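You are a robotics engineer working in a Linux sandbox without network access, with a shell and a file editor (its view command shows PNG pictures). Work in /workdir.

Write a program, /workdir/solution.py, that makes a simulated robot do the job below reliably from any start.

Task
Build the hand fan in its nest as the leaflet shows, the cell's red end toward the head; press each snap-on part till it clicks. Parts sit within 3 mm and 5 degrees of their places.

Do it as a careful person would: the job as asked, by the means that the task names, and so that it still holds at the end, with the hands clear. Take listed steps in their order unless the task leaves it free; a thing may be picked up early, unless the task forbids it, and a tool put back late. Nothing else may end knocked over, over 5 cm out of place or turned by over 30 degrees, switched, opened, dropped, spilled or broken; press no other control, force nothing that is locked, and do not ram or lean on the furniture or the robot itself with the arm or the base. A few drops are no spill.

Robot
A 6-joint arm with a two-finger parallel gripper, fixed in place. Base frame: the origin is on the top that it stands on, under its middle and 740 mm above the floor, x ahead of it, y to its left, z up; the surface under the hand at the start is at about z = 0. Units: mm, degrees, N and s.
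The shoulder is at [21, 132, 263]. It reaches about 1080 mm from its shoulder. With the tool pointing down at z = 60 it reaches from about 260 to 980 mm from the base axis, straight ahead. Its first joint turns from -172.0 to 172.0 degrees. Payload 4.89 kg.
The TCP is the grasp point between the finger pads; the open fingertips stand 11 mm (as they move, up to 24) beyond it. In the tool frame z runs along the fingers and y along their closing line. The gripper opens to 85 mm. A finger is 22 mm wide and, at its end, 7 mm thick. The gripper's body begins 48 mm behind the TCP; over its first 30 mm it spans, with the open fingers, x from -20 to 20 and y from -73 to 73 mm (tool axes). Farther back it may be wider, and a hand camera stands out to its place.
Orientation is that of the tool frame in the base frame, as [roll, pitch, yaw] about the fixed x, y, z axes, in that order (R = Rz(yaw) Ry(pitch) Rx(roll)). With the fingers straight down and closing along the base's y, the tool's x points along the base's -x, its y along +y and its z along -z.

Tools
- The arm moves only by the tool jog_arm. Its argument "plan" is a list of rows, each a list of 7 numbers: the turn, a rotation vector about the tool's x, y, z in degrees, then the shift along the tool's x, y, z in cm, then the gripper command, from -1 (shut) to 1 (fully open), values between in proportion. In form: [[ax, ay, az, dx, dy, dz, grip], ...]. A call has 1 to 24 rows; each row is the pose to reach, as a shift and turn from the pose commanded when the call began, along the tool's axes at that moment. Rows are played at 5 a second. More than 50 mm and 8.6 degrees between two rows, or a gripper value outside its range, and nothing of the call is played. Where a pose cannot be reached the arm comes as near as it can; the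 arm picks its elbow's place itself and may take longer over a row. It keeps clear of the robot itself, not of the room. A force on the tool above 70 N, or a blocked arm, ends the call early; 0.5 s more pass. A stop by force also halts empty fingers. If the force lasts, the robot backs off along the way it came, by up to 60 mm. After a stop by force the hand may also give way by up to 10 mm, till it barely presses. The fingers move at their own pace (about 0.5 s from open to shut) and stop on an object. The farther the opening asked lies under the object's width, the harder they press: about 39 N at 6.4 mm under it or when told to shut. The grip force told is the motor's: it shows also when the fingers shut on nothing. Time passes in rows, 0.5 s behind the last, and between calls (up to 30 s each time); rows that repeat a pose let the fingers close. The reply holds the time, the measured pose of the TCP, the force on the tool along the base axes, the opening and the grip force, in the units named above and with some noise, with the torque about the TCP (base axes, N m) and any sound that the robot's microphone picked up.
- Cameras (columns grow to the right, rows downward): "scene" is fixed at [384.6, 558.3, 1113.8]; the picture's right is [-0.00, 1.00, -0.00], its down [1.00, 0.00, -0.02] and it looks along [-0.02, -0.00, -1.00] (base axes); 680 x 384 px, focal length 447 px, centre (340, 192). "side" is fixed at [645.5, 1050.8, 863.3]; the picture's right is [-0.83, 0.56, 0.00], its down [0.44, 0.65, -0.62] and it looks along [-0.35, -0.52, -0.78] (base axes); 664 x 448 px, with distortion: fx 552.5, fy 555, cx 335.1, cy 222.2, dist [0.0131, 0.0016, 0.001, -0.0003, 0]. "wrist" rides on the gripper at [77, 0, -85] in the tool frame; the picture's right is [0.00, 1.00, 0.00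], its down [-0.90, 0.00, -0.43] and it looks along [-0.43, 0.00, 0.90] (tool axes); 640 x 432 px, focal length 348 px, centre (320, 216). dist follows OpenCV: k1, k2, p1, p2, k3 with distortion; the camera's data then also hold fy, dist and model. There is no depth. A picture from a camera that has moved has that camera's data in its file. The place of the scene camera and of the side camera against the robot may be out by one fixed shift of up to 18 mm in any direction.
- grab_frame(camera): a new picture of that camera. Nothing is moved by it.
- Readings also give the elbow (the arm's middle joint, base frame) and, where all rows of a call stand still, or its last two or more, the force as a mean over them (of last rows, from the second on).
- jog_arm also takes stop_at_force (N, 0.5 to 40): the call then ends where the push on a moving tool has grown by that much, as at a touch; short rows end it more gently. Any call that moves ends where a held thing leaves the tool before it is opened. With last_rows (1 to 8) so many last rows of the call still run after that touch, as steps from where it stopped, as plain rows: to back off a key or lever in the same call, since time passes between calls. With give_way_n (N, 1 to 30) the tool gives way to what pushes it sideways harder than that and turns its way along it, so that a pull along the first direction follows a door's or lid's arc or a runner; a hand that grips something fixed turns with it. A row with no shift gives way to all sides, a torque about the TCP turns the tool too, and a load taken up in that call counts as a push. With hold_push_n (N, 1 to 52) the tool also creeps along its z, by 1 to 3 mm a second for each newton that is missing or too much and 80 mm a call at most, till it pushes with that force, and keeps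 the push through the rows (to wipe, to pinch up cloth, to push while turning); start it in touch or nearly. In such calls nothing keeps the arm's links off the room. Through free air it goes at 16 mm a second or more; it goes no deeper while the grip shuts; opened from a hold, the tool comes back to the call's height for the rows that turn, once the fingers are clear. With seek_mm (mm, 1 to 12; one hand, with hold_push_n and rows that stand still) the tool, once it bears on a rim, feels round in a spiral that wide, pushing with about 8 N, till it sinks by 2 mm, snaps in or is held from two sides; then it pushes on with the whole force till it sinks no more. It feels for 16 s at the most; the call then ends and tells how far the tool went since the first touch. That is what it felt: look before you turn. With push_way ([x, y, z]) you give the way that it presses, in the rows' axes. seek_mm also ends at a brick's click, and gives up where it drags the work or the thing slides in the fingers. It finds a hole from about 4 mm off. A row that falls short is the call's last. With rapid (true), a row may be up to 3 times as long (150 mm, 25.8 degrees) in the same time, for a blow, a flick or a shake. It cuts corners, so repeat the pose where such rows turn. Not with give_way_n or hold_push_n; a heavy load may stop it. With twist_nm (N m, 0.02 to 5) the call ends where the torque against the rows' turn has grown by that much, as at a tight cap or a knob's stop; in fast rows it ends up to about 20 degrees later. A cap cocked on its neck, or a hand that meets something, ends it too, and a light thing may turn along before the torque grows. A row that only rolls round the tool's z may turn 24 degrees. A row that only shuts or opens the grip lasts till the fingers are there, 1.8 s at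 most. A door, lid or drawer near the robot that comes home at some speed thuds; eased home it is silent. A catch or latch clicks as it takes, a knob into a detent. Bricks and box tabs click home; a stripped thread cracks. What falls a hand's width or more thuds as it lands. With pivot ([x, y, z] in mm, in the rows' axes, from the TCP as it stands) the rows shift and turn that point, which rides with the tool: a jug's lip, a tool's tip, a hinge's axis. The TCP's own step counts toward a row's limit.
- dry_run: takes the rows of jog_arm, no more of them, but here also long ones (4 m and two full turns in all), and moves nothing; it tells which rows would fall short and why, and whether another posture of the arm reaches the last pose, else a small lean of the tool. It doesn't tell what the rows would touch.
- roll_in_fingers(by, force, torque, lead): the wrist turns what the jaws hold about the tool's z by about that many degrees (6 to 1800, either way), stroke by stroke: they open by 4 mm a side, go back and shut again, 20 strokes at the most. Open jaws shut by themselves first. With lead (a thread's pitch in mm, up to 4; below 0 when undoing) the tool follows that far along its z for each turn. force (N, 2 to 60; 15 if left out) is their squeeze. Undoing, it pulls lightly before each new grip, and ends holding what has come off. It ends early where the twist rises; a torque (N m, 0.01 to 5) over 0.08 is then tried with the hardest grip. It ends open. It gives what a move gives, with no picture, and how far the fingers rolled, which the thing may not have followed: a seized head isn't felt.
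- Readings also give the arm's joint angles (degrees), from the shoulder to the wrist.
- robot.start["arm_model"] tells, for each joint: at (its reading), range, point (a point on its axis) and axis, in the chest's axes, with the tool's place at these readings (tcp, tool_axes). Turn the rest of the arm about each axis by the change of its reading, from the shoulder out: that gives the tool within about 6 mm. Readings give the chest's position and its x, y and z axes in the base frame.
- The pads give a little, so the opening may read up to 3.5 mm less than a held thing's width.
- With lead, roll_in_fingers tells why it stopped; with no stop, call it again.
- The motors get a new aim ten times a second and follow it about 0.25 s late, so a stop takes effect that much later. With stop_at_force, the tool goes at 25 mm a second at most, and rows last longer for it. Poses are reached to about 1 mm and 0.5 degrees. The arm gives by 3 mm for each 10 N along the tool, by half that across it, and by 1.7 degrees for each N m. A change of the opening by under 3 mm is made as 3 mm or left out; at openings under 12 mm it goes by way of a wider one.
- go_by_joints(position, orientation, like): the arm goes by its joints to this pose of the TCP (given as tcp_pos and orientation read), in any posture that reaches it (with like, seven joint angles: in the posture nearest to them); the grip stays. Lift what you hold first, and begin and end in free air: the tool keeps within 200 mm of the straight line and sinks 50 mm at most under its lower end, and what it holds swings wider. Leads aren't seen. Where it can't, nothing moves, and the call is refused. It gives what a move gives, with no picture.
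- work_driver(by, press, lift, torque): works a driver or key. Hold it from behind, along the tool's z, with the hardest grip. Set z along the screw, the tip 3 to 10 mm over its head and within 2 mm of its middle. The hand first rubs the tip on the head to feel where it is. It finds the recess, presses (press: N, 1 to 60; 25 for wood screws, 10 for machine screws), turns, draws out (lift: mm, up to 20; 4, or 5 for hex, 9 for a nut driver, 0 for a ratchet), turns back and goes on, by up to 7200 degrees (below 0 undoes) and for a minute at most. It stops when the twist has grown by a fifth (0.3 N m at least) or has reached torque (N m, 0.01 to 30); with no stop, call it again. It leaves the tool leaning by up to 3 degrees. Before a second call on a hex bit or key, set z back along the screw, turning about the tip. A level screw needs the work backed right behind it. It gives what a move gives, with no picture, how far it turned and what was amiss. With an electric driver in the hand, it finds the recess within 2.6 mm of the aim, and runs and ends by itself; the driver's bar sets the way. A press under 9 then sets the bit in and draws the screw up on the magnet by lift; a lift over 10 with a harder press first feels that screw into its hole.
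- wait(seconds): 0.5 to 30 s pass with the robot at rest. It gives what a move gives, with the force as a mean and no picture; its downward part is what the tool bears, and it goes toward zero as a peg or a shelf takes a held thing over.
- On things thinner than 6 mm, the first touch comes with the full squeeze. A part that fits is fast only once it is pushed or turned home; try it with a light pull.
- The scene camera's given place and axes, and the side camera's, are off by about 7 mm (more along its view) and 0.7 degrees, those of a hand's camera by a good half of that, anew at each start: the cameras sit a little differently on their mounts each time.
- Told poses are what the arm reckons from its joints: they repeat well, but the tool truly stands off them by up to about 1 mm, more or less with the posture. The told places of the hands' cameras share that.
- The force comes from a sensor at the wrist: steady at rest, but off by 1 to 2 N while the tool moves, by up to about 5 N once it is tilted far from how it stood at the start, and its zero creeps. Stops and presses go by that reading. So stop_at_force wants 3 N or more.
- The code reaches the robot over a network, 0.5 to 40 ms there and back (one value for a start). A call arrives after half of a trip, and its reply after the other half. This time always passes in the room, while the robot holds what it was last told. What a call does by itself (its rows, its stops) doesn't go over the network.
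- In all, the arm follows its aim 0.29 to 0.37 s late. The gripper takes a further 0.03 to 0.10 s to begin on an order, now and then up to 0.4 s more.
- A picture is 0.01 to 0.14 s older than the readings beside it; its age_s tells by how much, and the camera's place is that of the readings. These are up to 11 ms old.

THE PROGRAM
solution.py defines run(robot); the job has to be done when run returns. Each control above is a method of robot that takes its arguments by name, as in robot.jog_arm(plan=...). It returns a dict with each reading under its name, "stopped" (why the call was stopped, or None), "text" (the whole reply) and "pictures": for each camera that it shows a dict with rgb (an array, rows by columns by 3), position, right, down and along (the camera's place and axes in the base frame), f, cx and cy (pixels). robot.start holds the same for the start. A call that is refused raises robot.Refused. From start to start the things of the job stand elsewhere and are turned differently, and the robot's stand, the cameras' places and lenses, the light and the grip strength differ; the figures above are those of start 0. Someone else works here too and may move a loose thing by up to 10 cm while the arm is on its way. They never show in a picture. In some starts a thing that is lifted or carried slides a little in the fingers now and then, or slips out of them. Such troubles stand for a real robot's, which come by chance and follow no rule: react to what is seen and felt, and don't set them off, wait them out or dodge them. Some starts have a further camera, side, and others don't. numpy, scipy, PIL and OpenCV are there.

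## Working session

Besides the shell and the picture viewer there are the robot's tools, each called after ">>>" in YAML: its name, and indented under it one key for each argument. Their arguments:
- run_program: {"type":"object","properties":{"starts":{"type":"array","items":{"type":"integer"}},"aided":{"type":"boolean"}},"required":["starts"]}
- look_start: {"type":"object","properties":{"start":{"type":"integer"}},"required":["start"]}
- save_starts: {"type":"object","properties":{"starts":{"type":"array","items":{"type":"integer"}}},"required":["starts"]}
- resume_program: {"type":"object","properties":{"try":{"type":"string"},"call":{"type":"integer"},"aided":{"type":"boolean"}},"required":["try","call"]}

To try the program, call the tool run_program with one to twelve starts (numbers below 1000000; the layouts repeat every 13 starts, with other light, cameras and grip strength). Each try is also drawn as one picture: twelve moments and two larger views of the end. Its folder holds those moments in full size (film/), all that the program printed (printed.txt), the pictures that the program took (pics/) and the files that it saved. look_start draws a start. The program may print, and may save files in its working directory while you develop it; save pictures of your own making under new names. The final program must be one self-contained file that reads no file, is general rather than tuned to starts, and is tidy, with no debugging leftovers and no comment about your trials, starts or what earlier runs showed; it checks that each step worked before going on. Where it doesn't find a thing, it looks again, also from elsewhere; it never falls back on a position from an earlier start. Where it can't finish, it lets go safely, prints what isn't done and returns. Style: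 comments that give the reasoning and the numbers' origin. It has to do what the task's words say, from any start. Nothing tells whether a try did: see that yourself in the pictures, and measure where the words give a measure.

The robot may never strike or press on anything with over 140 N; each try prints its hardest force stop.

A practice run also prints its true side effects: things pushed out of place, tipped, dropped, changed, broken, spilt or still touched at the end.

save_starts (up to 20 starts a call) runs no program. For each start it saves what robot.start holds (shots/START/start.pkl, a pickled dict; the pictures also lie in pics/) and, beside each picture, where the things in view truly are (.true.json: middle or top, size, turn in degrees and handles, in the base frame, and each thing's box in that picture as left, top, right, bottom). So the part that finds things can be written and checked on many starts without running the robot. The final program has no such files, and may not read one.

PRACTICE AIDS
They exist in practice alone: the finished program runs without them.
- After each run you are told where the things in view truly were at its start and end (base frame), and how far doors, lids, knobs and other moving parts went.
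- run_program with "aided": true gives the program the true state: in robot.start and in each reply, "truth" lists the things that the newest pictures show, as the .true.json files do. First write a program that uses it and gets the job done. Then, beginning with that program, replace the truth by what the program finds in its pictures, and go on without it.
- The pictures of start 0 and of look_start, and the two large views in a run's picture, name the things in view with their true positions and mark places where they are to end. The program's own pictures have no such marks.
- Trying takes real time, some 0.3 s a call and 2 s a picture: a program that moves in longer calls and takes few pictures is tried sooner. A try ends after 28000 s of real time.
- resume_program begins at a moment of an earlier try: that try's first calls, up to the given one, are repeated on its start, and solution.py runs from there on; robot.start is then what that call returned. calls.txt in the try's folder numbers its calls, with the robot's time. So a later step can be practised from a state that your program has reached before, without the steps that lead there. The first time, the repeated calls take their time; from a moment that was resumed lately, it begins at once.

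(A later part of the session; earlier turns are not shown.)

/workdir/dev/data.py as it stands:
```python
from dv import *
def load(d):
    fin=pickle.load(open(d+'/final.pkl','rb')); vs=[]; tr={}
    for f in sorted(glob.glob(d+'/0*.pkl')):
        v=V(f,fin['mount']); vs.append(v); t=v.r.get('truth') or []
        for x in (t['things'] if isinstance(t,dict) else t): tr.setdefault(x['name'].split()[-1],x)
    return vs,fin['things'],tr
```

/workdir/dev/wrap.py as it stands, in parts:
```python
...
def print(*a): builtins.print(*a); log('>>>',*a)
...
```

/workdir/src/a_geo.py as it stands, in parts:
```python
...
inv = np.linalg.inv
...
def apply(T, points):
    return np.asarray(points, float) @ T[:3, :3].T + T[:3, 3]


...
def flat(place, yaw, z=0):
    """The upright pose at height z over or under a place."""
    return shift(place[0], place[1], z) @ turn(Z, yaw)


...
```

```bash
cd /workdir && cat dev/xs.py
```

```text
import pickle
np.set_printoptions(suppress=True,precision=2,linewidth=200)
M12=nudge(np.array([.15,-1.4,.22,0,.04,-.41])); N12=flat((622.5,-154.1),44.87)
COUNT=[0]
def go(a,T,z=130):
    A=shift(z=max(0,z-a.goal[2,3]))@a.goal; B=shift(z=max(0,z-T[2,3]))@T
    a.play(between(a.goal,A)+a.linkage.swing(A,B)+between(B,T)+[T])
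def look(a,name):
    r=a.robot.grab_frame(camera='wrist'); r['finger_gap']=a.gap; r['tcp_pos']=a.reading['tcp_pos']; r['orientation']=a.reading['orientation']
    COUNT[0]+=1; v=View(r['pictures']['wrist'],M12,a.gap); v.name=f'{COUNT[0]:03d}_{name}'; v.r=r; v.items=[]
    pickle.dump(r,open(v.name+'.pkl','wb')); return v
def show(v,shape,T,label=''):
    v.items.append((shape,T)); im=cv2.resize(v.rgb.astype(np.uint8),None,fx=2,fy=2,interpolation=cv2.INTER_CUBIC)
    for s,P in v.items:
        _,u,n=v.outline(s,P)
        if len(u):
            for p,d in zip(u,v.nearest_edges(u,n,1.5)):
                cv2.circle(im,tuple(np.round(((p+.5)*2-.5)*8).astype(int)),8,(255,0,255) if abs(d)<1 else (255,200,0),-1,cv2.LINE_AA,3)
    cv2.imwrite(v.name+'.jpg',im[:,:,::-1],[1,92])
def desc(T): return '%s yaw %.1f tilt %s'%(at(T),bearing(T[:3,0]),six_of(inv(flat(at(T),bearing(T[:3,0])))@T)[3:5])
def truth(a,name):
    for cam in ('scene','side'):
        r=a.robot.grab_frame(camera=cam)
        for t in r['truth']['things'] if isinstance(r['truth'],dict) else r['truth']:
            if name in t['name']: return t
def say(a,tag,F=None):
    F=N12@shift(z=12.2) if F is None else F
    print(f"  {tag:12s} t{a.reading['time']:.1f} cmd",apply(inv(F),at(a.goal)).round(1),'pos',apply(inv(F),at(a.pose)).round(1),'F',(a.force@F[:3,:3]).round(1),'T',(np.array(a.reading['ft_torque'])@F[:3,:3]).round(2),'gap',a.gap,a.reading['grip_force'],a.reading.get('heard',''))
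def grasp(x,tipz,w): return shift(x,0,tipz+reach_of_tips(w))@DOWN
PARTS=dict(
 motor=(MOTOR,grasp(0,7,24),24,shift(z=5),True),
 rotor=(ROTOR,grasp(0,9.5,22),21.8,shift(z=22),True),
 cell=(CELL,grasp(0,-2,18),18.2,shift(-96.7,0,22),False),
 cover=(COVER,grasp(0,4.5,36),36.2,shift(-91,0,21.6),False),
 knob=(KNOB,grasp(0,2.5,16),16.2,shift(-71,0,37),True),
 loop=(TAIL,grasp(-12,4,34),34,shift(-135.6,0,11),False),
 guard=(GUARD,grasp(0,5.5,24),24,shift(z=38),True),
 cap=(CAP,grasp(0,2.5,32),32.2,shift(z=42),True),
 shell=(SHELL,grasp(-85,13,36),36.2,shift(),False))
def coarse(a,name):
    t=truth(a,name); c,y=t['centre'],t['yaw']
    if name=='shell': return flat(c,y+90,2.6)@shift(47.5)@turn(Y,-5)
    if name=='loop': return flat(c,y+90)@shift(11.7)
    if name=='cell': return flat(c,y+90,15.5)
    return flat(c,y+90)
def pick(a,name,T,yaw):
    shape,g,w,seat,rnd=PARTS[name]
    def tool(T): return T@turn(Z,yaw-bearing(T[:3,0]) if rnd else yaw)@g if rnd else T@g@turn(Z,yaw)
    a.opening=w+22
    go(a,shift(z=40)@tool(T)); v=look(a,name+'_before')
    T=search(v,shape,[T@turn(Z,d) for d in (range(0,72,4) if name=='rotor' else (0,))],6,.5)[0]
    T,s=refine([v],shape,T,(3,3,.15,0,0,0 if rnd and name!='rotor' else 3) if name!='shell' else (3,3,3,3,3,3)); show(v,shape,T); print(name,'on table',desc(T),'sup %.2f'%s)
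    G=a.goal@inv(v.hand)@tool(T) if 0 else tool(T)
    a.move(shift(z=10)@G); a.move(G,10); say(a,'at grasp',T)
    a.grip(w-12); say(a,'closed',T)
    held=inv(a.pose)@T; held[1,3]=0
    a.move(shift(z=30)@G,15); v=look(a,name+'_lifted')
    held=inhand(v,name,inv(tool(T))@T)
    return held
def inhand(v,name,held):
    shape=PARTS[name][0]
    T,s=refine([v],shape,v.hand@held,(1.5,.5,.15,.3,.5,1),(5,3,2,1.5),v.hand@shift(z=20)); show(v,shape,T)
    print('   in hand',name,six_of(inv(held)@inv(v.hand)@T),'sup %.2f'%s); return inv(v.hand)@T
def shell_fit(v,S):
    S2,s=refine([v],SHELL,S,(1.5,1.5,.7,.5,.5,1)); show(v,SHELL,S2); print('   shell in nest',six_of(inv(N12)@S2),'sup %.2f'%s); return S2
def hover(a,name,held,S,yaw,up=15):
    shape,g,w,seat,rnd=PARTS[name]
    def tool(S,held):
        T=S@seat@inv(held)
        return S@seat@turn(Z,yaw-bearing((inv(S)@T)[:3,0]))@inv(held) if rnd else T
    go(a,shift(z=up)@tool(S,held)); v=look(a,name+'_hover')
    held=inhand(v,name,held)
    if name!='shell':
        v.screens+=[faces(apply(v.hand@held,shape.corners))]; S=shell_fit(v,S)
    W=a.pose@inv(v.hand)@tool(S,held)      # wanted reading at the seat
    W=pose(at(a.pose)-at(v.hand))@tool(S,held)
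    return W,S,held
def servo(a,W,n=3):
    for k in range(n):
        e=at(W)-at(a.pose); e[2]=0
        if norm(e)<0.25: break
        a.move(pose(e-0.6*Z)@a.goal)
def lower(a,name,W,S,held,up=8,below=6):
    a.move(shift(z=up)@W,10); servo(a,W); F=S@inv(shift(*(at(W@held)-at(W))@S[:3,:3])); say(a,'above',F)
    a.move(shift(z=-up-below)@a.goal,1.5,stop_at_force=4); say(a,'touch',F); return F
def press(a,F,limit=50):
    a.heard.clear()
    for k in range(22):
        a.move(shift(z=-1.5)@a.goal); say(a,f'push {k}',F)
        if a.heard or a.force[2]>limit: break
    a.move(shift(z=a.force[2]/STIFFNESS-0.5)@a.goal); say(a,'relaxed',F)
def leave(a,name,S,opening):
    a.grip(opening); a.move(shift(z=45)@a.goal,20); v=look(a,name+'_after'); S=shell_fit(v,S)
    t=truth(a,name); print('   truth',name,t and (apply(inv(S),t['centre']),t['yaw']-bearing(S[:3,0]),t['tilt'])); return S
def seek(a,F,mm=3,push=35,n=10):
    a.heard.clear()
    r=a.robot.jog_arm(plan=[[0,0,0,0,0,0,a.opening/42.5-1]]*n,hold_push_n=push,seek_mm=mm); a.reading=r
    print(r['text'][:700].replace('\n',' | ')); say(a,'seek',F); return r
RIM=Shape(2,[np.vstack([circle(46.1,42.6),circle(46,37.4)])],[circle(40.9,43.4)],[cylinder(44,14,41.9)])
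def joined(*items):
    s=Shape.__new__(Shape); S=[];s.solids=[];C=[]
    for sh,T in items:
        m=sh.samples.copy(); m[:,:3]=apply(T,m[:,:3])
        for k in (3,6,9): m[:,k:k+3]=m[:,k:k+3]@T[:3,:3].T
        S.append(m); s.solids+=[p@inv(T) for p in sh.solids]; C.append(apply(T,sh.corners))
    s.samples=np.vstack(S); s.corners=np.vstack(C); return s
COVERED=joined((RIM,shift()),(COVER,shift(-91,0,22.3)),(KNOB,shift(-71,0,36)))
```

View /workdir/start0/pics/000_side.png

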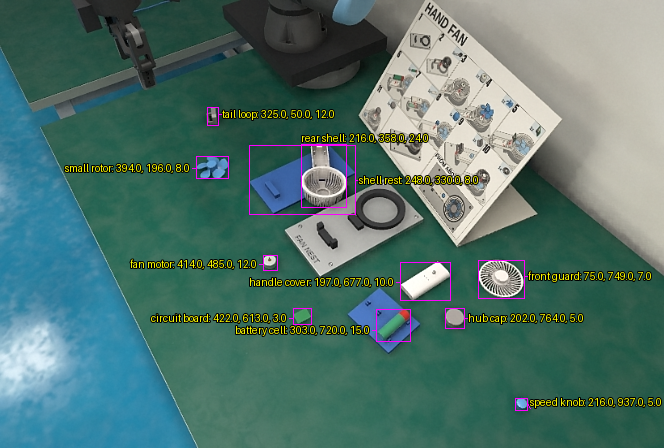

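```bash
cd /workdir && ls runs runs/022_start12 runs/028_start14 | head -120; cat dev/e8.py dev/e9.py dev/e10.py dev/e11.py dev/e12.py dev/e13.py
```

```text
runs:
002_start2
003_start2
004_start2
005_start12
005_start6
006_start12
006_start4
007_start12
008_start12
009_start12
010_start12
011_start12
012_start12
013_start12
014_start12
015_start12
016_start12
017_start12
018_start12
019_start12
020_start12
021_start12
022_start12
023_start12
024_start12
026_start12
027_start0
027_start3
028_start13
028_start14
028_start15
028_start16
028_start17
028_start18
028_start19
028_start20
028_start21
028_start22
028_start23
028_start24

runs/022_start12:
001_guard_before.jpg
001_guard_before.pkl
002_guard_lifted.jpg
002_guard_lifted.pkl
003_guard_hover.jpg
003_guard_hover.pkl
004_touch.pkl
005_pressed.pkl
006_guard_after.jpg
006_guard_after.pkl
007_cap_before.jpg
007_cap_before.pkl
008_cap_lifted.jpg
008_cap_lifted.pkl
009_cap_hover.jpg
009_cap_hover.pkl
010_touch.pkl
011_pressed.pkl
012_cap_after.jpg
012_cap_after.pkl
calls.txt
film
film.png
pics
printed.txt
solution.py

runs/028_start14:
001_find_nest.jpg
001_find_nest.pkl
002_calibrate.jpg
002_calibrate.pkl
003_calibrate.jpg
003_calibrate.pkl
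004_calibrate.jpg
004_calibrate.pkl
005_calibrate.jpg
005_calibrate.pkl
006_overviews.pkl
007_overviews.pkl
008_overviews.pkl
009_overviews.pkl
010_overviews.pkl
011_overviews.pkl
012_overviews.pkl
013_overviews.pkl
calls.txt
film
film.png
final.pkl
pics
printed.txt
solution.py
def fetch(a,name,T,g_of,w,D):
    r=bearing(at(T)-[60,0,0])
    for lean in range(0,50,2):
        G=g_of(r,lean)
        if a.linkage.margin(G)>1: break
    print('lean',lean,at(G)); a.opening=w+18
    go(a,shift(z=40)@G); look(a,name+'_tilt'); a.move(G,10); say(a,'at',T); a.grip(w-10); say(a,'closed',T); look(a,name+'_tilt')
    a.move(shift(z=20)@G); look(a,name+'_tilt')
    D=D@G
    a.move(shift(z=20)@D); a.move(shift(z=4)@D);a.move(shift(z=-2)@D,2,stop_at_force=3); say(a,'set',T); a.grip(w+18); a.move(shift(z=50)@a.goal)
def run(robot):
    a=Arm(robot); S=N12@shift(z=12.2)
    T=coarse(a,'rotor')
    fetch(a,'rotor',T,lambda r,lean: flat(at(T),r,0)@shift(z=9)@turn(Y,lean)@shift(-5,0,reach_of_tips(22)+1)@DOWN,22,shift(130,60,0))
    name='rotor'; held=pick(a,name,coarse(a,name),180)
    W,S,held=hover(a,name,held,S,180,22); F=lower(a,name,W,S,held,12); press(a,F); S=leave(a,name,S,PARTS[name][2]+12)
def run(robot):
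    a=Arm(robot); S=N12@shift(z=12.2); a.opening=10
    F=S@inv(shift(0,0,-33.9)); say(a,'start',F)
    a.move(shift(z=-10)@a.goal,1.5,stop_at_force=4); say(a,'touch',F)
    seek(a,F)
    a.goal=a.pose
    r=robot.jog_arm(plan=[[0,0,0,0,0,0,a.opening/42.5-1]]*2); a.reading=r; say(a,'still',F)
    r=robot.jog_arm(plan=[[0,0,0,0,0,-1.0,a.opening/42.5-1]]*2); a.reading=r; say(a,'up10',F)
    a.goal=a.pose
    a.grip(34); say(a,'open',F); a.move(shift(z=45)@a.goal,20); v=look(a,'after'); S=shell_fit(v,S)
    t=truth(a,'rotor'); print('   truth',t and (apply(inv(S),t['centre']),t['yaw']-bearing(S[:3,0]),t['tilt']))
LYING=shift(z=5.4)@turn(Y,4.5)@turn(Z,180)@turn(Y,-90)@shift(z=-10)
def see_board(a,F,yaw=0):
    go(a,F@turn(Z,yaw)@shift(-20,0,75)@DOWN); v=look(a,'board')
    T=search(v,BOARD,[F@turn(Z,d)@LYING for d in (-4,0,4)],6,.5)[0]
    T,s=refine([v],BOARD,T,(3,3,.5,.5,1,3),frame=T@inv(LYING)); show(v,BOARD,T)
    F2=T@inv(LYING); print('board',desc(F2),'sup %.2f'%s); return flat(at(F2),bearing(F2[:3,0]))
def run(robot):
    a=Arm(robot); a.opening=45
    t=truth(a,'board'); F=flat(t['centre'],t['yaw']+270)
    F=see_board(a,F,180); g=shift(z=1.2+reach_of_tips(26))@DOWN@turn(Z,180)
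    a.move(shift(z=10)@F@g); a.move(F@g,10); say(a,'at',F); a.grip(18); say(a,'closed',F)
    a.move(shift(z=20)@a.goal); look(a,'board_up')
    F=flat((450,-330),-150)
    go(a,shift(z=10)@F@g,90); a.move(F@g,3); say(a,'down',F); a.grip(45); a.move(shift(z=40)@a.goal)
    F=see_board(a,F,0)
    th=40; G=F@shift(8,0,1.0)@turn(Y,th)@shift(-11,0,reach_of_tips(26))@DOWN
    print('margin',a.linkage.margin(G),a.linkage.solve(G))
    a.opening=40; go(a,shift(z=25)@G,90); look(a,'lean'); a.move(G,6); say(a,'at',F); look(a,'lean'); robot.grab_frame(camera='side')
    a.grip(18); say(a,'closed',F); a.move(shift(z=25)@G,10); v=look(a,'lean_up')
    held=inv(G)@F@LYING
    T,s=refine([v],BOARD,v.hand@held,(1.5,.5,1.5,.3,3,1),(5,3,2,1.5),v.hand@shift(z=20)); show(v,BOARD,T); print('in hand',six_of(inv(held)@inv(v.hand)@T),s)
    H=flat((638,-340),-32); P=H@shift(-26,0,6.2)@turn(Z,-90)
    W=P@inv(held); print('margin',a.linkage.margin(W),a.linkage.solve(W))
    go(a,shift(z=14)@W,110); v=look(a,'slot'); robot.grab_frame(camera='side')
    T,s=refine([v],BOARD,v.hand@held,(1.5,.5,1.5,.3,3,1),(5,3,2,1.5),v.hand@shift(z=20)); show(v,BOARD,T); print('in hand',six_of(inv(held)@inv(v.hand)@T),s)
    H=search(v,HOLDER,[H],4,.5)[0]; H,s=refine([v],HOLDER,H,(2,2,.5,0,0,2)); show(v,HOLDER,H); print('holder',desc(H),s)
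LYING=shift(z=5.4)@turn(Y,4.5)@turn(Z,180)@turn(Y,-90)@shift(z=-10)
def run(robot):
    a=Arm(robot); a.opening=18; S=N12@shift(z=12.2)
    held=inv(shift(8,0,1.0)@turn(Y,40)@shift(-11,0,reach_of_tips(26))@DOWN)@LYING
    v=look(a,'slot'); H=flat((638,-340),-32)
    T,s=refine([v],BOARD,v.hand@held,(1.5,.5,.1,.3,1,1),(5,3,2,1.5)); show(v,BOARD,T); print('in hand',six_of(inv(held)@inv(v.hand)@T),s)
    H,s=refine([v],HOLDER,H,(2,2,.5,0,0,2)); show(v,HOLDER,H); print('holder',desc(H),s)
    P=H@shift(-26,0,6.2)@turn(Z,-90); print('board in slot frame',six_of(inv(P)@T))
    D=at(P)-at(T); F=P@inv(shift(*(at(T)-at(a.pose))@P[:3,:3]))
    a.move(pose(D+10.5*Z)@a.goal); say(a,'above',F); v=look(a,'slot'); print('board in slot frame',six_of(inv(P)@v.hand@held))
    a.move(shift(z=-13)@a.goal,1.5,stop_at_force=3); say(a,'touch',F); look(a,'slot')
    a.grip(36); say(a,'open',F); look(a,'slot'); a.move(a.goal@shift(z=-40),15); v=look(a,'slot')
    T,s=refine([v],BOARD,P,(1.5,2,.5,1,5,2),(5,3,2,1.5)); show(v,BOARD,T); print('standing',six_of(inv(P)@T),s)
    for yaw in (0,180):
        g=shift(-5,0,13.5+reach_of_tips(26))@DOWN@turn(Z,yaw); print(yaw,a.linkage.margin(T@g),a.linkage.margin(S@shift(-54,0,14)@g))
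    for yaw in (0,180):
        g=shift(-5,0,13.5+reach_of_tips(26))@DOWN@turn(Z,yaw)
        go(a,shift(z=25)@P@g,110); v=look(a,'stand')
        T,s=refine([v],BOARD,P,(1.5,2,.3,1,5,2),(5,3,2,1.5)); show(v,BOARD,T); print('standing',six_of(inv(P)@T),s)
    G=flat(at(T),bearing(T[:3,0]),6.2)@g
    a.move(G,10); say(a,'at',T); a.grip(18); say(a,'closed',T); look(a,'regrasp'); a.move(shift(z=20)@G,10); say(a,'up',T); v=look(a,'regrasp')
    held=inv(g); T,s=refine([v],BOARD,v.hand@held,(1.5,.5,.2,.3,5,1),(5,3,2,1.5)); show(v,BOARD,T); print('in hand',six_of(inv(held)@inv(v.hand)@T),s)
    held=inv(v.hand)@T
    go(a,S@shift(-53.9,0,33)@inv(held),130); v=look(a,'hover')
    T,s=refine([v],BOARD,v.hand@held,(1.5,.5,.2,.3,2,1),(5,3,2,1.5)); show(v,BOARD,T); print('in hand',six_of(inv(held)@inv(v.hand)@T),s)
    S=shell_fit(v,S); print('board in shell',six_of(inv(S)@T))
def run(robot):
    a=Arm(robot); a.opening=18; S=N12@shift(z=12.2)
    v=look(a,'hover'); S=shell_fit(v,S); T=S@nudge(np.array([-53.02,1.1,33.31,.49,.16,-.31]))
    F=S@inv(shift(*(at(T)-at(a.pose))@S[:3,:3]))
    a.move(pose(apply(S,[-53.9,0,29])-at(T))@a.goal); say(a,'above',F); look(a,'above')
    a.move(shift(z=-20)@a.goal,1.5,stop_at_force=4); say(a,'touch',F); look(a,'touch')
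    press(a,F,40); look(a,'pressed')
    S=leave(a,'board',S,34)
def run(robot):
    a=Arm(robot); a.opening=40; S=N12@shift(z=12.2)
    name='cell'; PARTS[name]=(CELL,grasp(0,-2,18),18.2,shift(-96.7,0,22),False)
    held=pick(a,name,coarse(a,name),180)
    W,S,held=hover(a,name,held,S,180,16); F=lower(a,name,W,S,held,12); look(a,'touch')
    a.grip(26); say(a,'open',F); look(a,'open'); a.move(shift(z=30)@a.goal,20); v=look(a,'dropped'); t=truth(a,name); print('truth',apply(inv(S),t['centre']),t['tilt'])
    a.grip(0); F=S@shift(z=reach_of_tips(0))
    a.move(S@shift(-96.7,0,42+reach_of_tips(0))@DOWN@turn(Z,180)); say(a,'over',F)
    a.move(shift(z=-20)@a.goal,1.5,stop_at_force=4); say(a,'touch',F)
    press(a,F,45); S=leave(a,name,S,0)
```

```bash
cd /workdir && cat > dev/tr.py <<'E'
import json,glob
def truths(s):
    tr={}
    for f in sorted(glob.glob(f'/workdir/shots/{s}/pics/*.true.json')):
        t=json.load(open(f))
        for x in (t['things'] if isinstance(t,dict) else t): tr.setdefault(x['name'].split()[-1],x)
    return tr
E
cd dev && python3 -c "
from tr import *
from dv import *
print(truths(0)['shell'], truths(0).keys())
for s in range(13):
    t={}
    for k in (s,s+13,s+26):
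        for n,x in truths(k).items(): t.setdefault(n,x)
    sh,re,ce,ho=[t.get(k) for k in('shell','rest','cell','holder')]
    R=flat(re['centre'],re['yaw']); H=flat(ho['centre'],ho['yaw'])
    print(s,len(t),'shell',apply(inv(R),sh['centre']),round(sh['yaw']-re['yaw']),sh.get('tilt'),'cell',apply(inv(H),ce['centre']),round(ce['yaw']-ho['yaw'])%360,ce.get('tilt'))
"
```

```text
{'name': 'rear shell', 'centre': [216.0, 358.0, 24.0], 'size': [89.0, 184.0, 42.0], 'yaw': -29.0, 'tilt': 6, 'foot_top_z': [-7.0, 55.0], 'box': [226, 117, 295, 166]} dict_keys(['shell', 'board', 'motor', 'rotor', 'cell', 'cover', 'knob', 'loop', 'guard', 'cap', 'rest'])Traceback (most recent call last):
  File "<string>", line 10, in <module>
    R=flat(re['centre'],re['yaw']); H=flat(ho['centre'],ho['yaw'])
                                           ~~^^^^^^^^^^
TypeError: 'NoneType' object is not subscriptable
```

```bash
cd /workdir/dev && python3 -c "
from tr import *
from data import *
for s in range(13):
    t={}
    for k in (s,s+13,s+26):
        for n,x in truths(k).items(): t.setdefault(n,x)
    sh,re,ce=[t.get(k) for k in('shell','rest','cell')]
    R=flat(re['centre'],re['yaw'])
    print(s,len(t),'shell',apply(inv(R),sh['centre']),round(sh['yaw']-re['yaw'])%360,sh.get('tilt'),'cell',ce['centre'],ce['yaw'],ce.get('tilt'))
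"; cat /workdir/runs/028_start14/printed.txt | tail -30 | cut -c1-400
```

```text
0 11 shell [28. 32. 24.] 241 6 cell [303.0, 720.0, 15.0] 99.0 9
1 12 shell [-16.12  64.01  23.  ] 306 7 cell [653.0, -418.0, 15.0] -57.0 9
2 13 shell [  55. -119.   23.] 108 3 cell [280.0, 683.0, 15.0] 90.0 9
3 13 shell [ 75. -52.  26.] 50 2 cell [171.0, -677.0, 15.0] -104.0 9
4 11 shell [ 4.02 66.95 24.  ] 349 5 cell [344.0, 734.0, 15.0] 97.0 9
5 13 shell [35.62 87.26 24.  ] 356 3 cell [286.0, 760.0, 15.0] 97.0 9
6 13 shell [ 163. -130.   22.] 210 1 cell [389.0, 730.0, 15.0] 55.0 9
7 13 shell [ -37. -184.   20.] 175 2 cell [223.0, 790.0, 15.0] 93.0 9
   fit find_nest NEST ['001'] [ 618.17 -158.12   -4.52] yaw 45.2 tilt [0. 0.] moved [ 0.47  0.5  -4.52  0.    0.    0.16] sup 0.96
   fit find_leaflet LEAFLET ['001'] [714.32 -63.87   0.  ] yaw 43.8 tilt [0. 0.] moved [ 0.59 -0.22  0.    0.    0.   -0.34] sup 0.86
   fit calibrate NEST ['001'] [ 618.19 -158.09   -4.61] yaw 45.2 tilt [ 0.03 -0.05] moved [ 1.02  0.   -4.61  0.03 -0.05  0.  ] sup 0.96
   fit calibrate NEST ['002'] [ 618.27 -157.19   -4.77] yaw 45.1 tilt [-0.14  0.02] moved [ 2.7  -1.4  -4.77 -0.14  0.02 -0.02] sup 0.97
   fit calibrate NEST ['003'] [ 620.61 -151.47   -4.54] yaw 45.3 tilt [-0.06  0.03] moved [ 2.46  0.   -4.54 -0.06  0.03  0.13] sup 0.95
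   fit calibrate NEST ['004'] [ 626.47 -154.22   -4.91] yaw 45.2 tilt [0.21 0.02] moved [-2.27 -1.12 -4.91  0.21  0.02  0.01] sup 0.98
   fit calibrate NEST ['005'] [ 623.79 -159.98   -4.65] yaw 45.0 tilt [-0.17 -0.32] moved [-0.8   2.14 -4.65 -0.17 -0.32 -0.18] sup 0.95
   fit calibrate NEST ['001', '002', '003', '004', '005'] [ 622.29 -155.64    0.  ] yaw 45.3 tilt [0. 0.] moved [ 4.66 -1.17  0.    0.    0.    0.11] sup 0.93
mount [-2.58  5.32 -2.61 -0.1   0.2   0.01] time 70.7 cpu 10 pictures 13Traceback (most recent call last):
  File "<string>", line 9, in <module>
    R=flat(re['centre'],re['yaw'])
           ~~^^^^^^^^^^
TypeError: 'NoneType' object is not subscriptable
```

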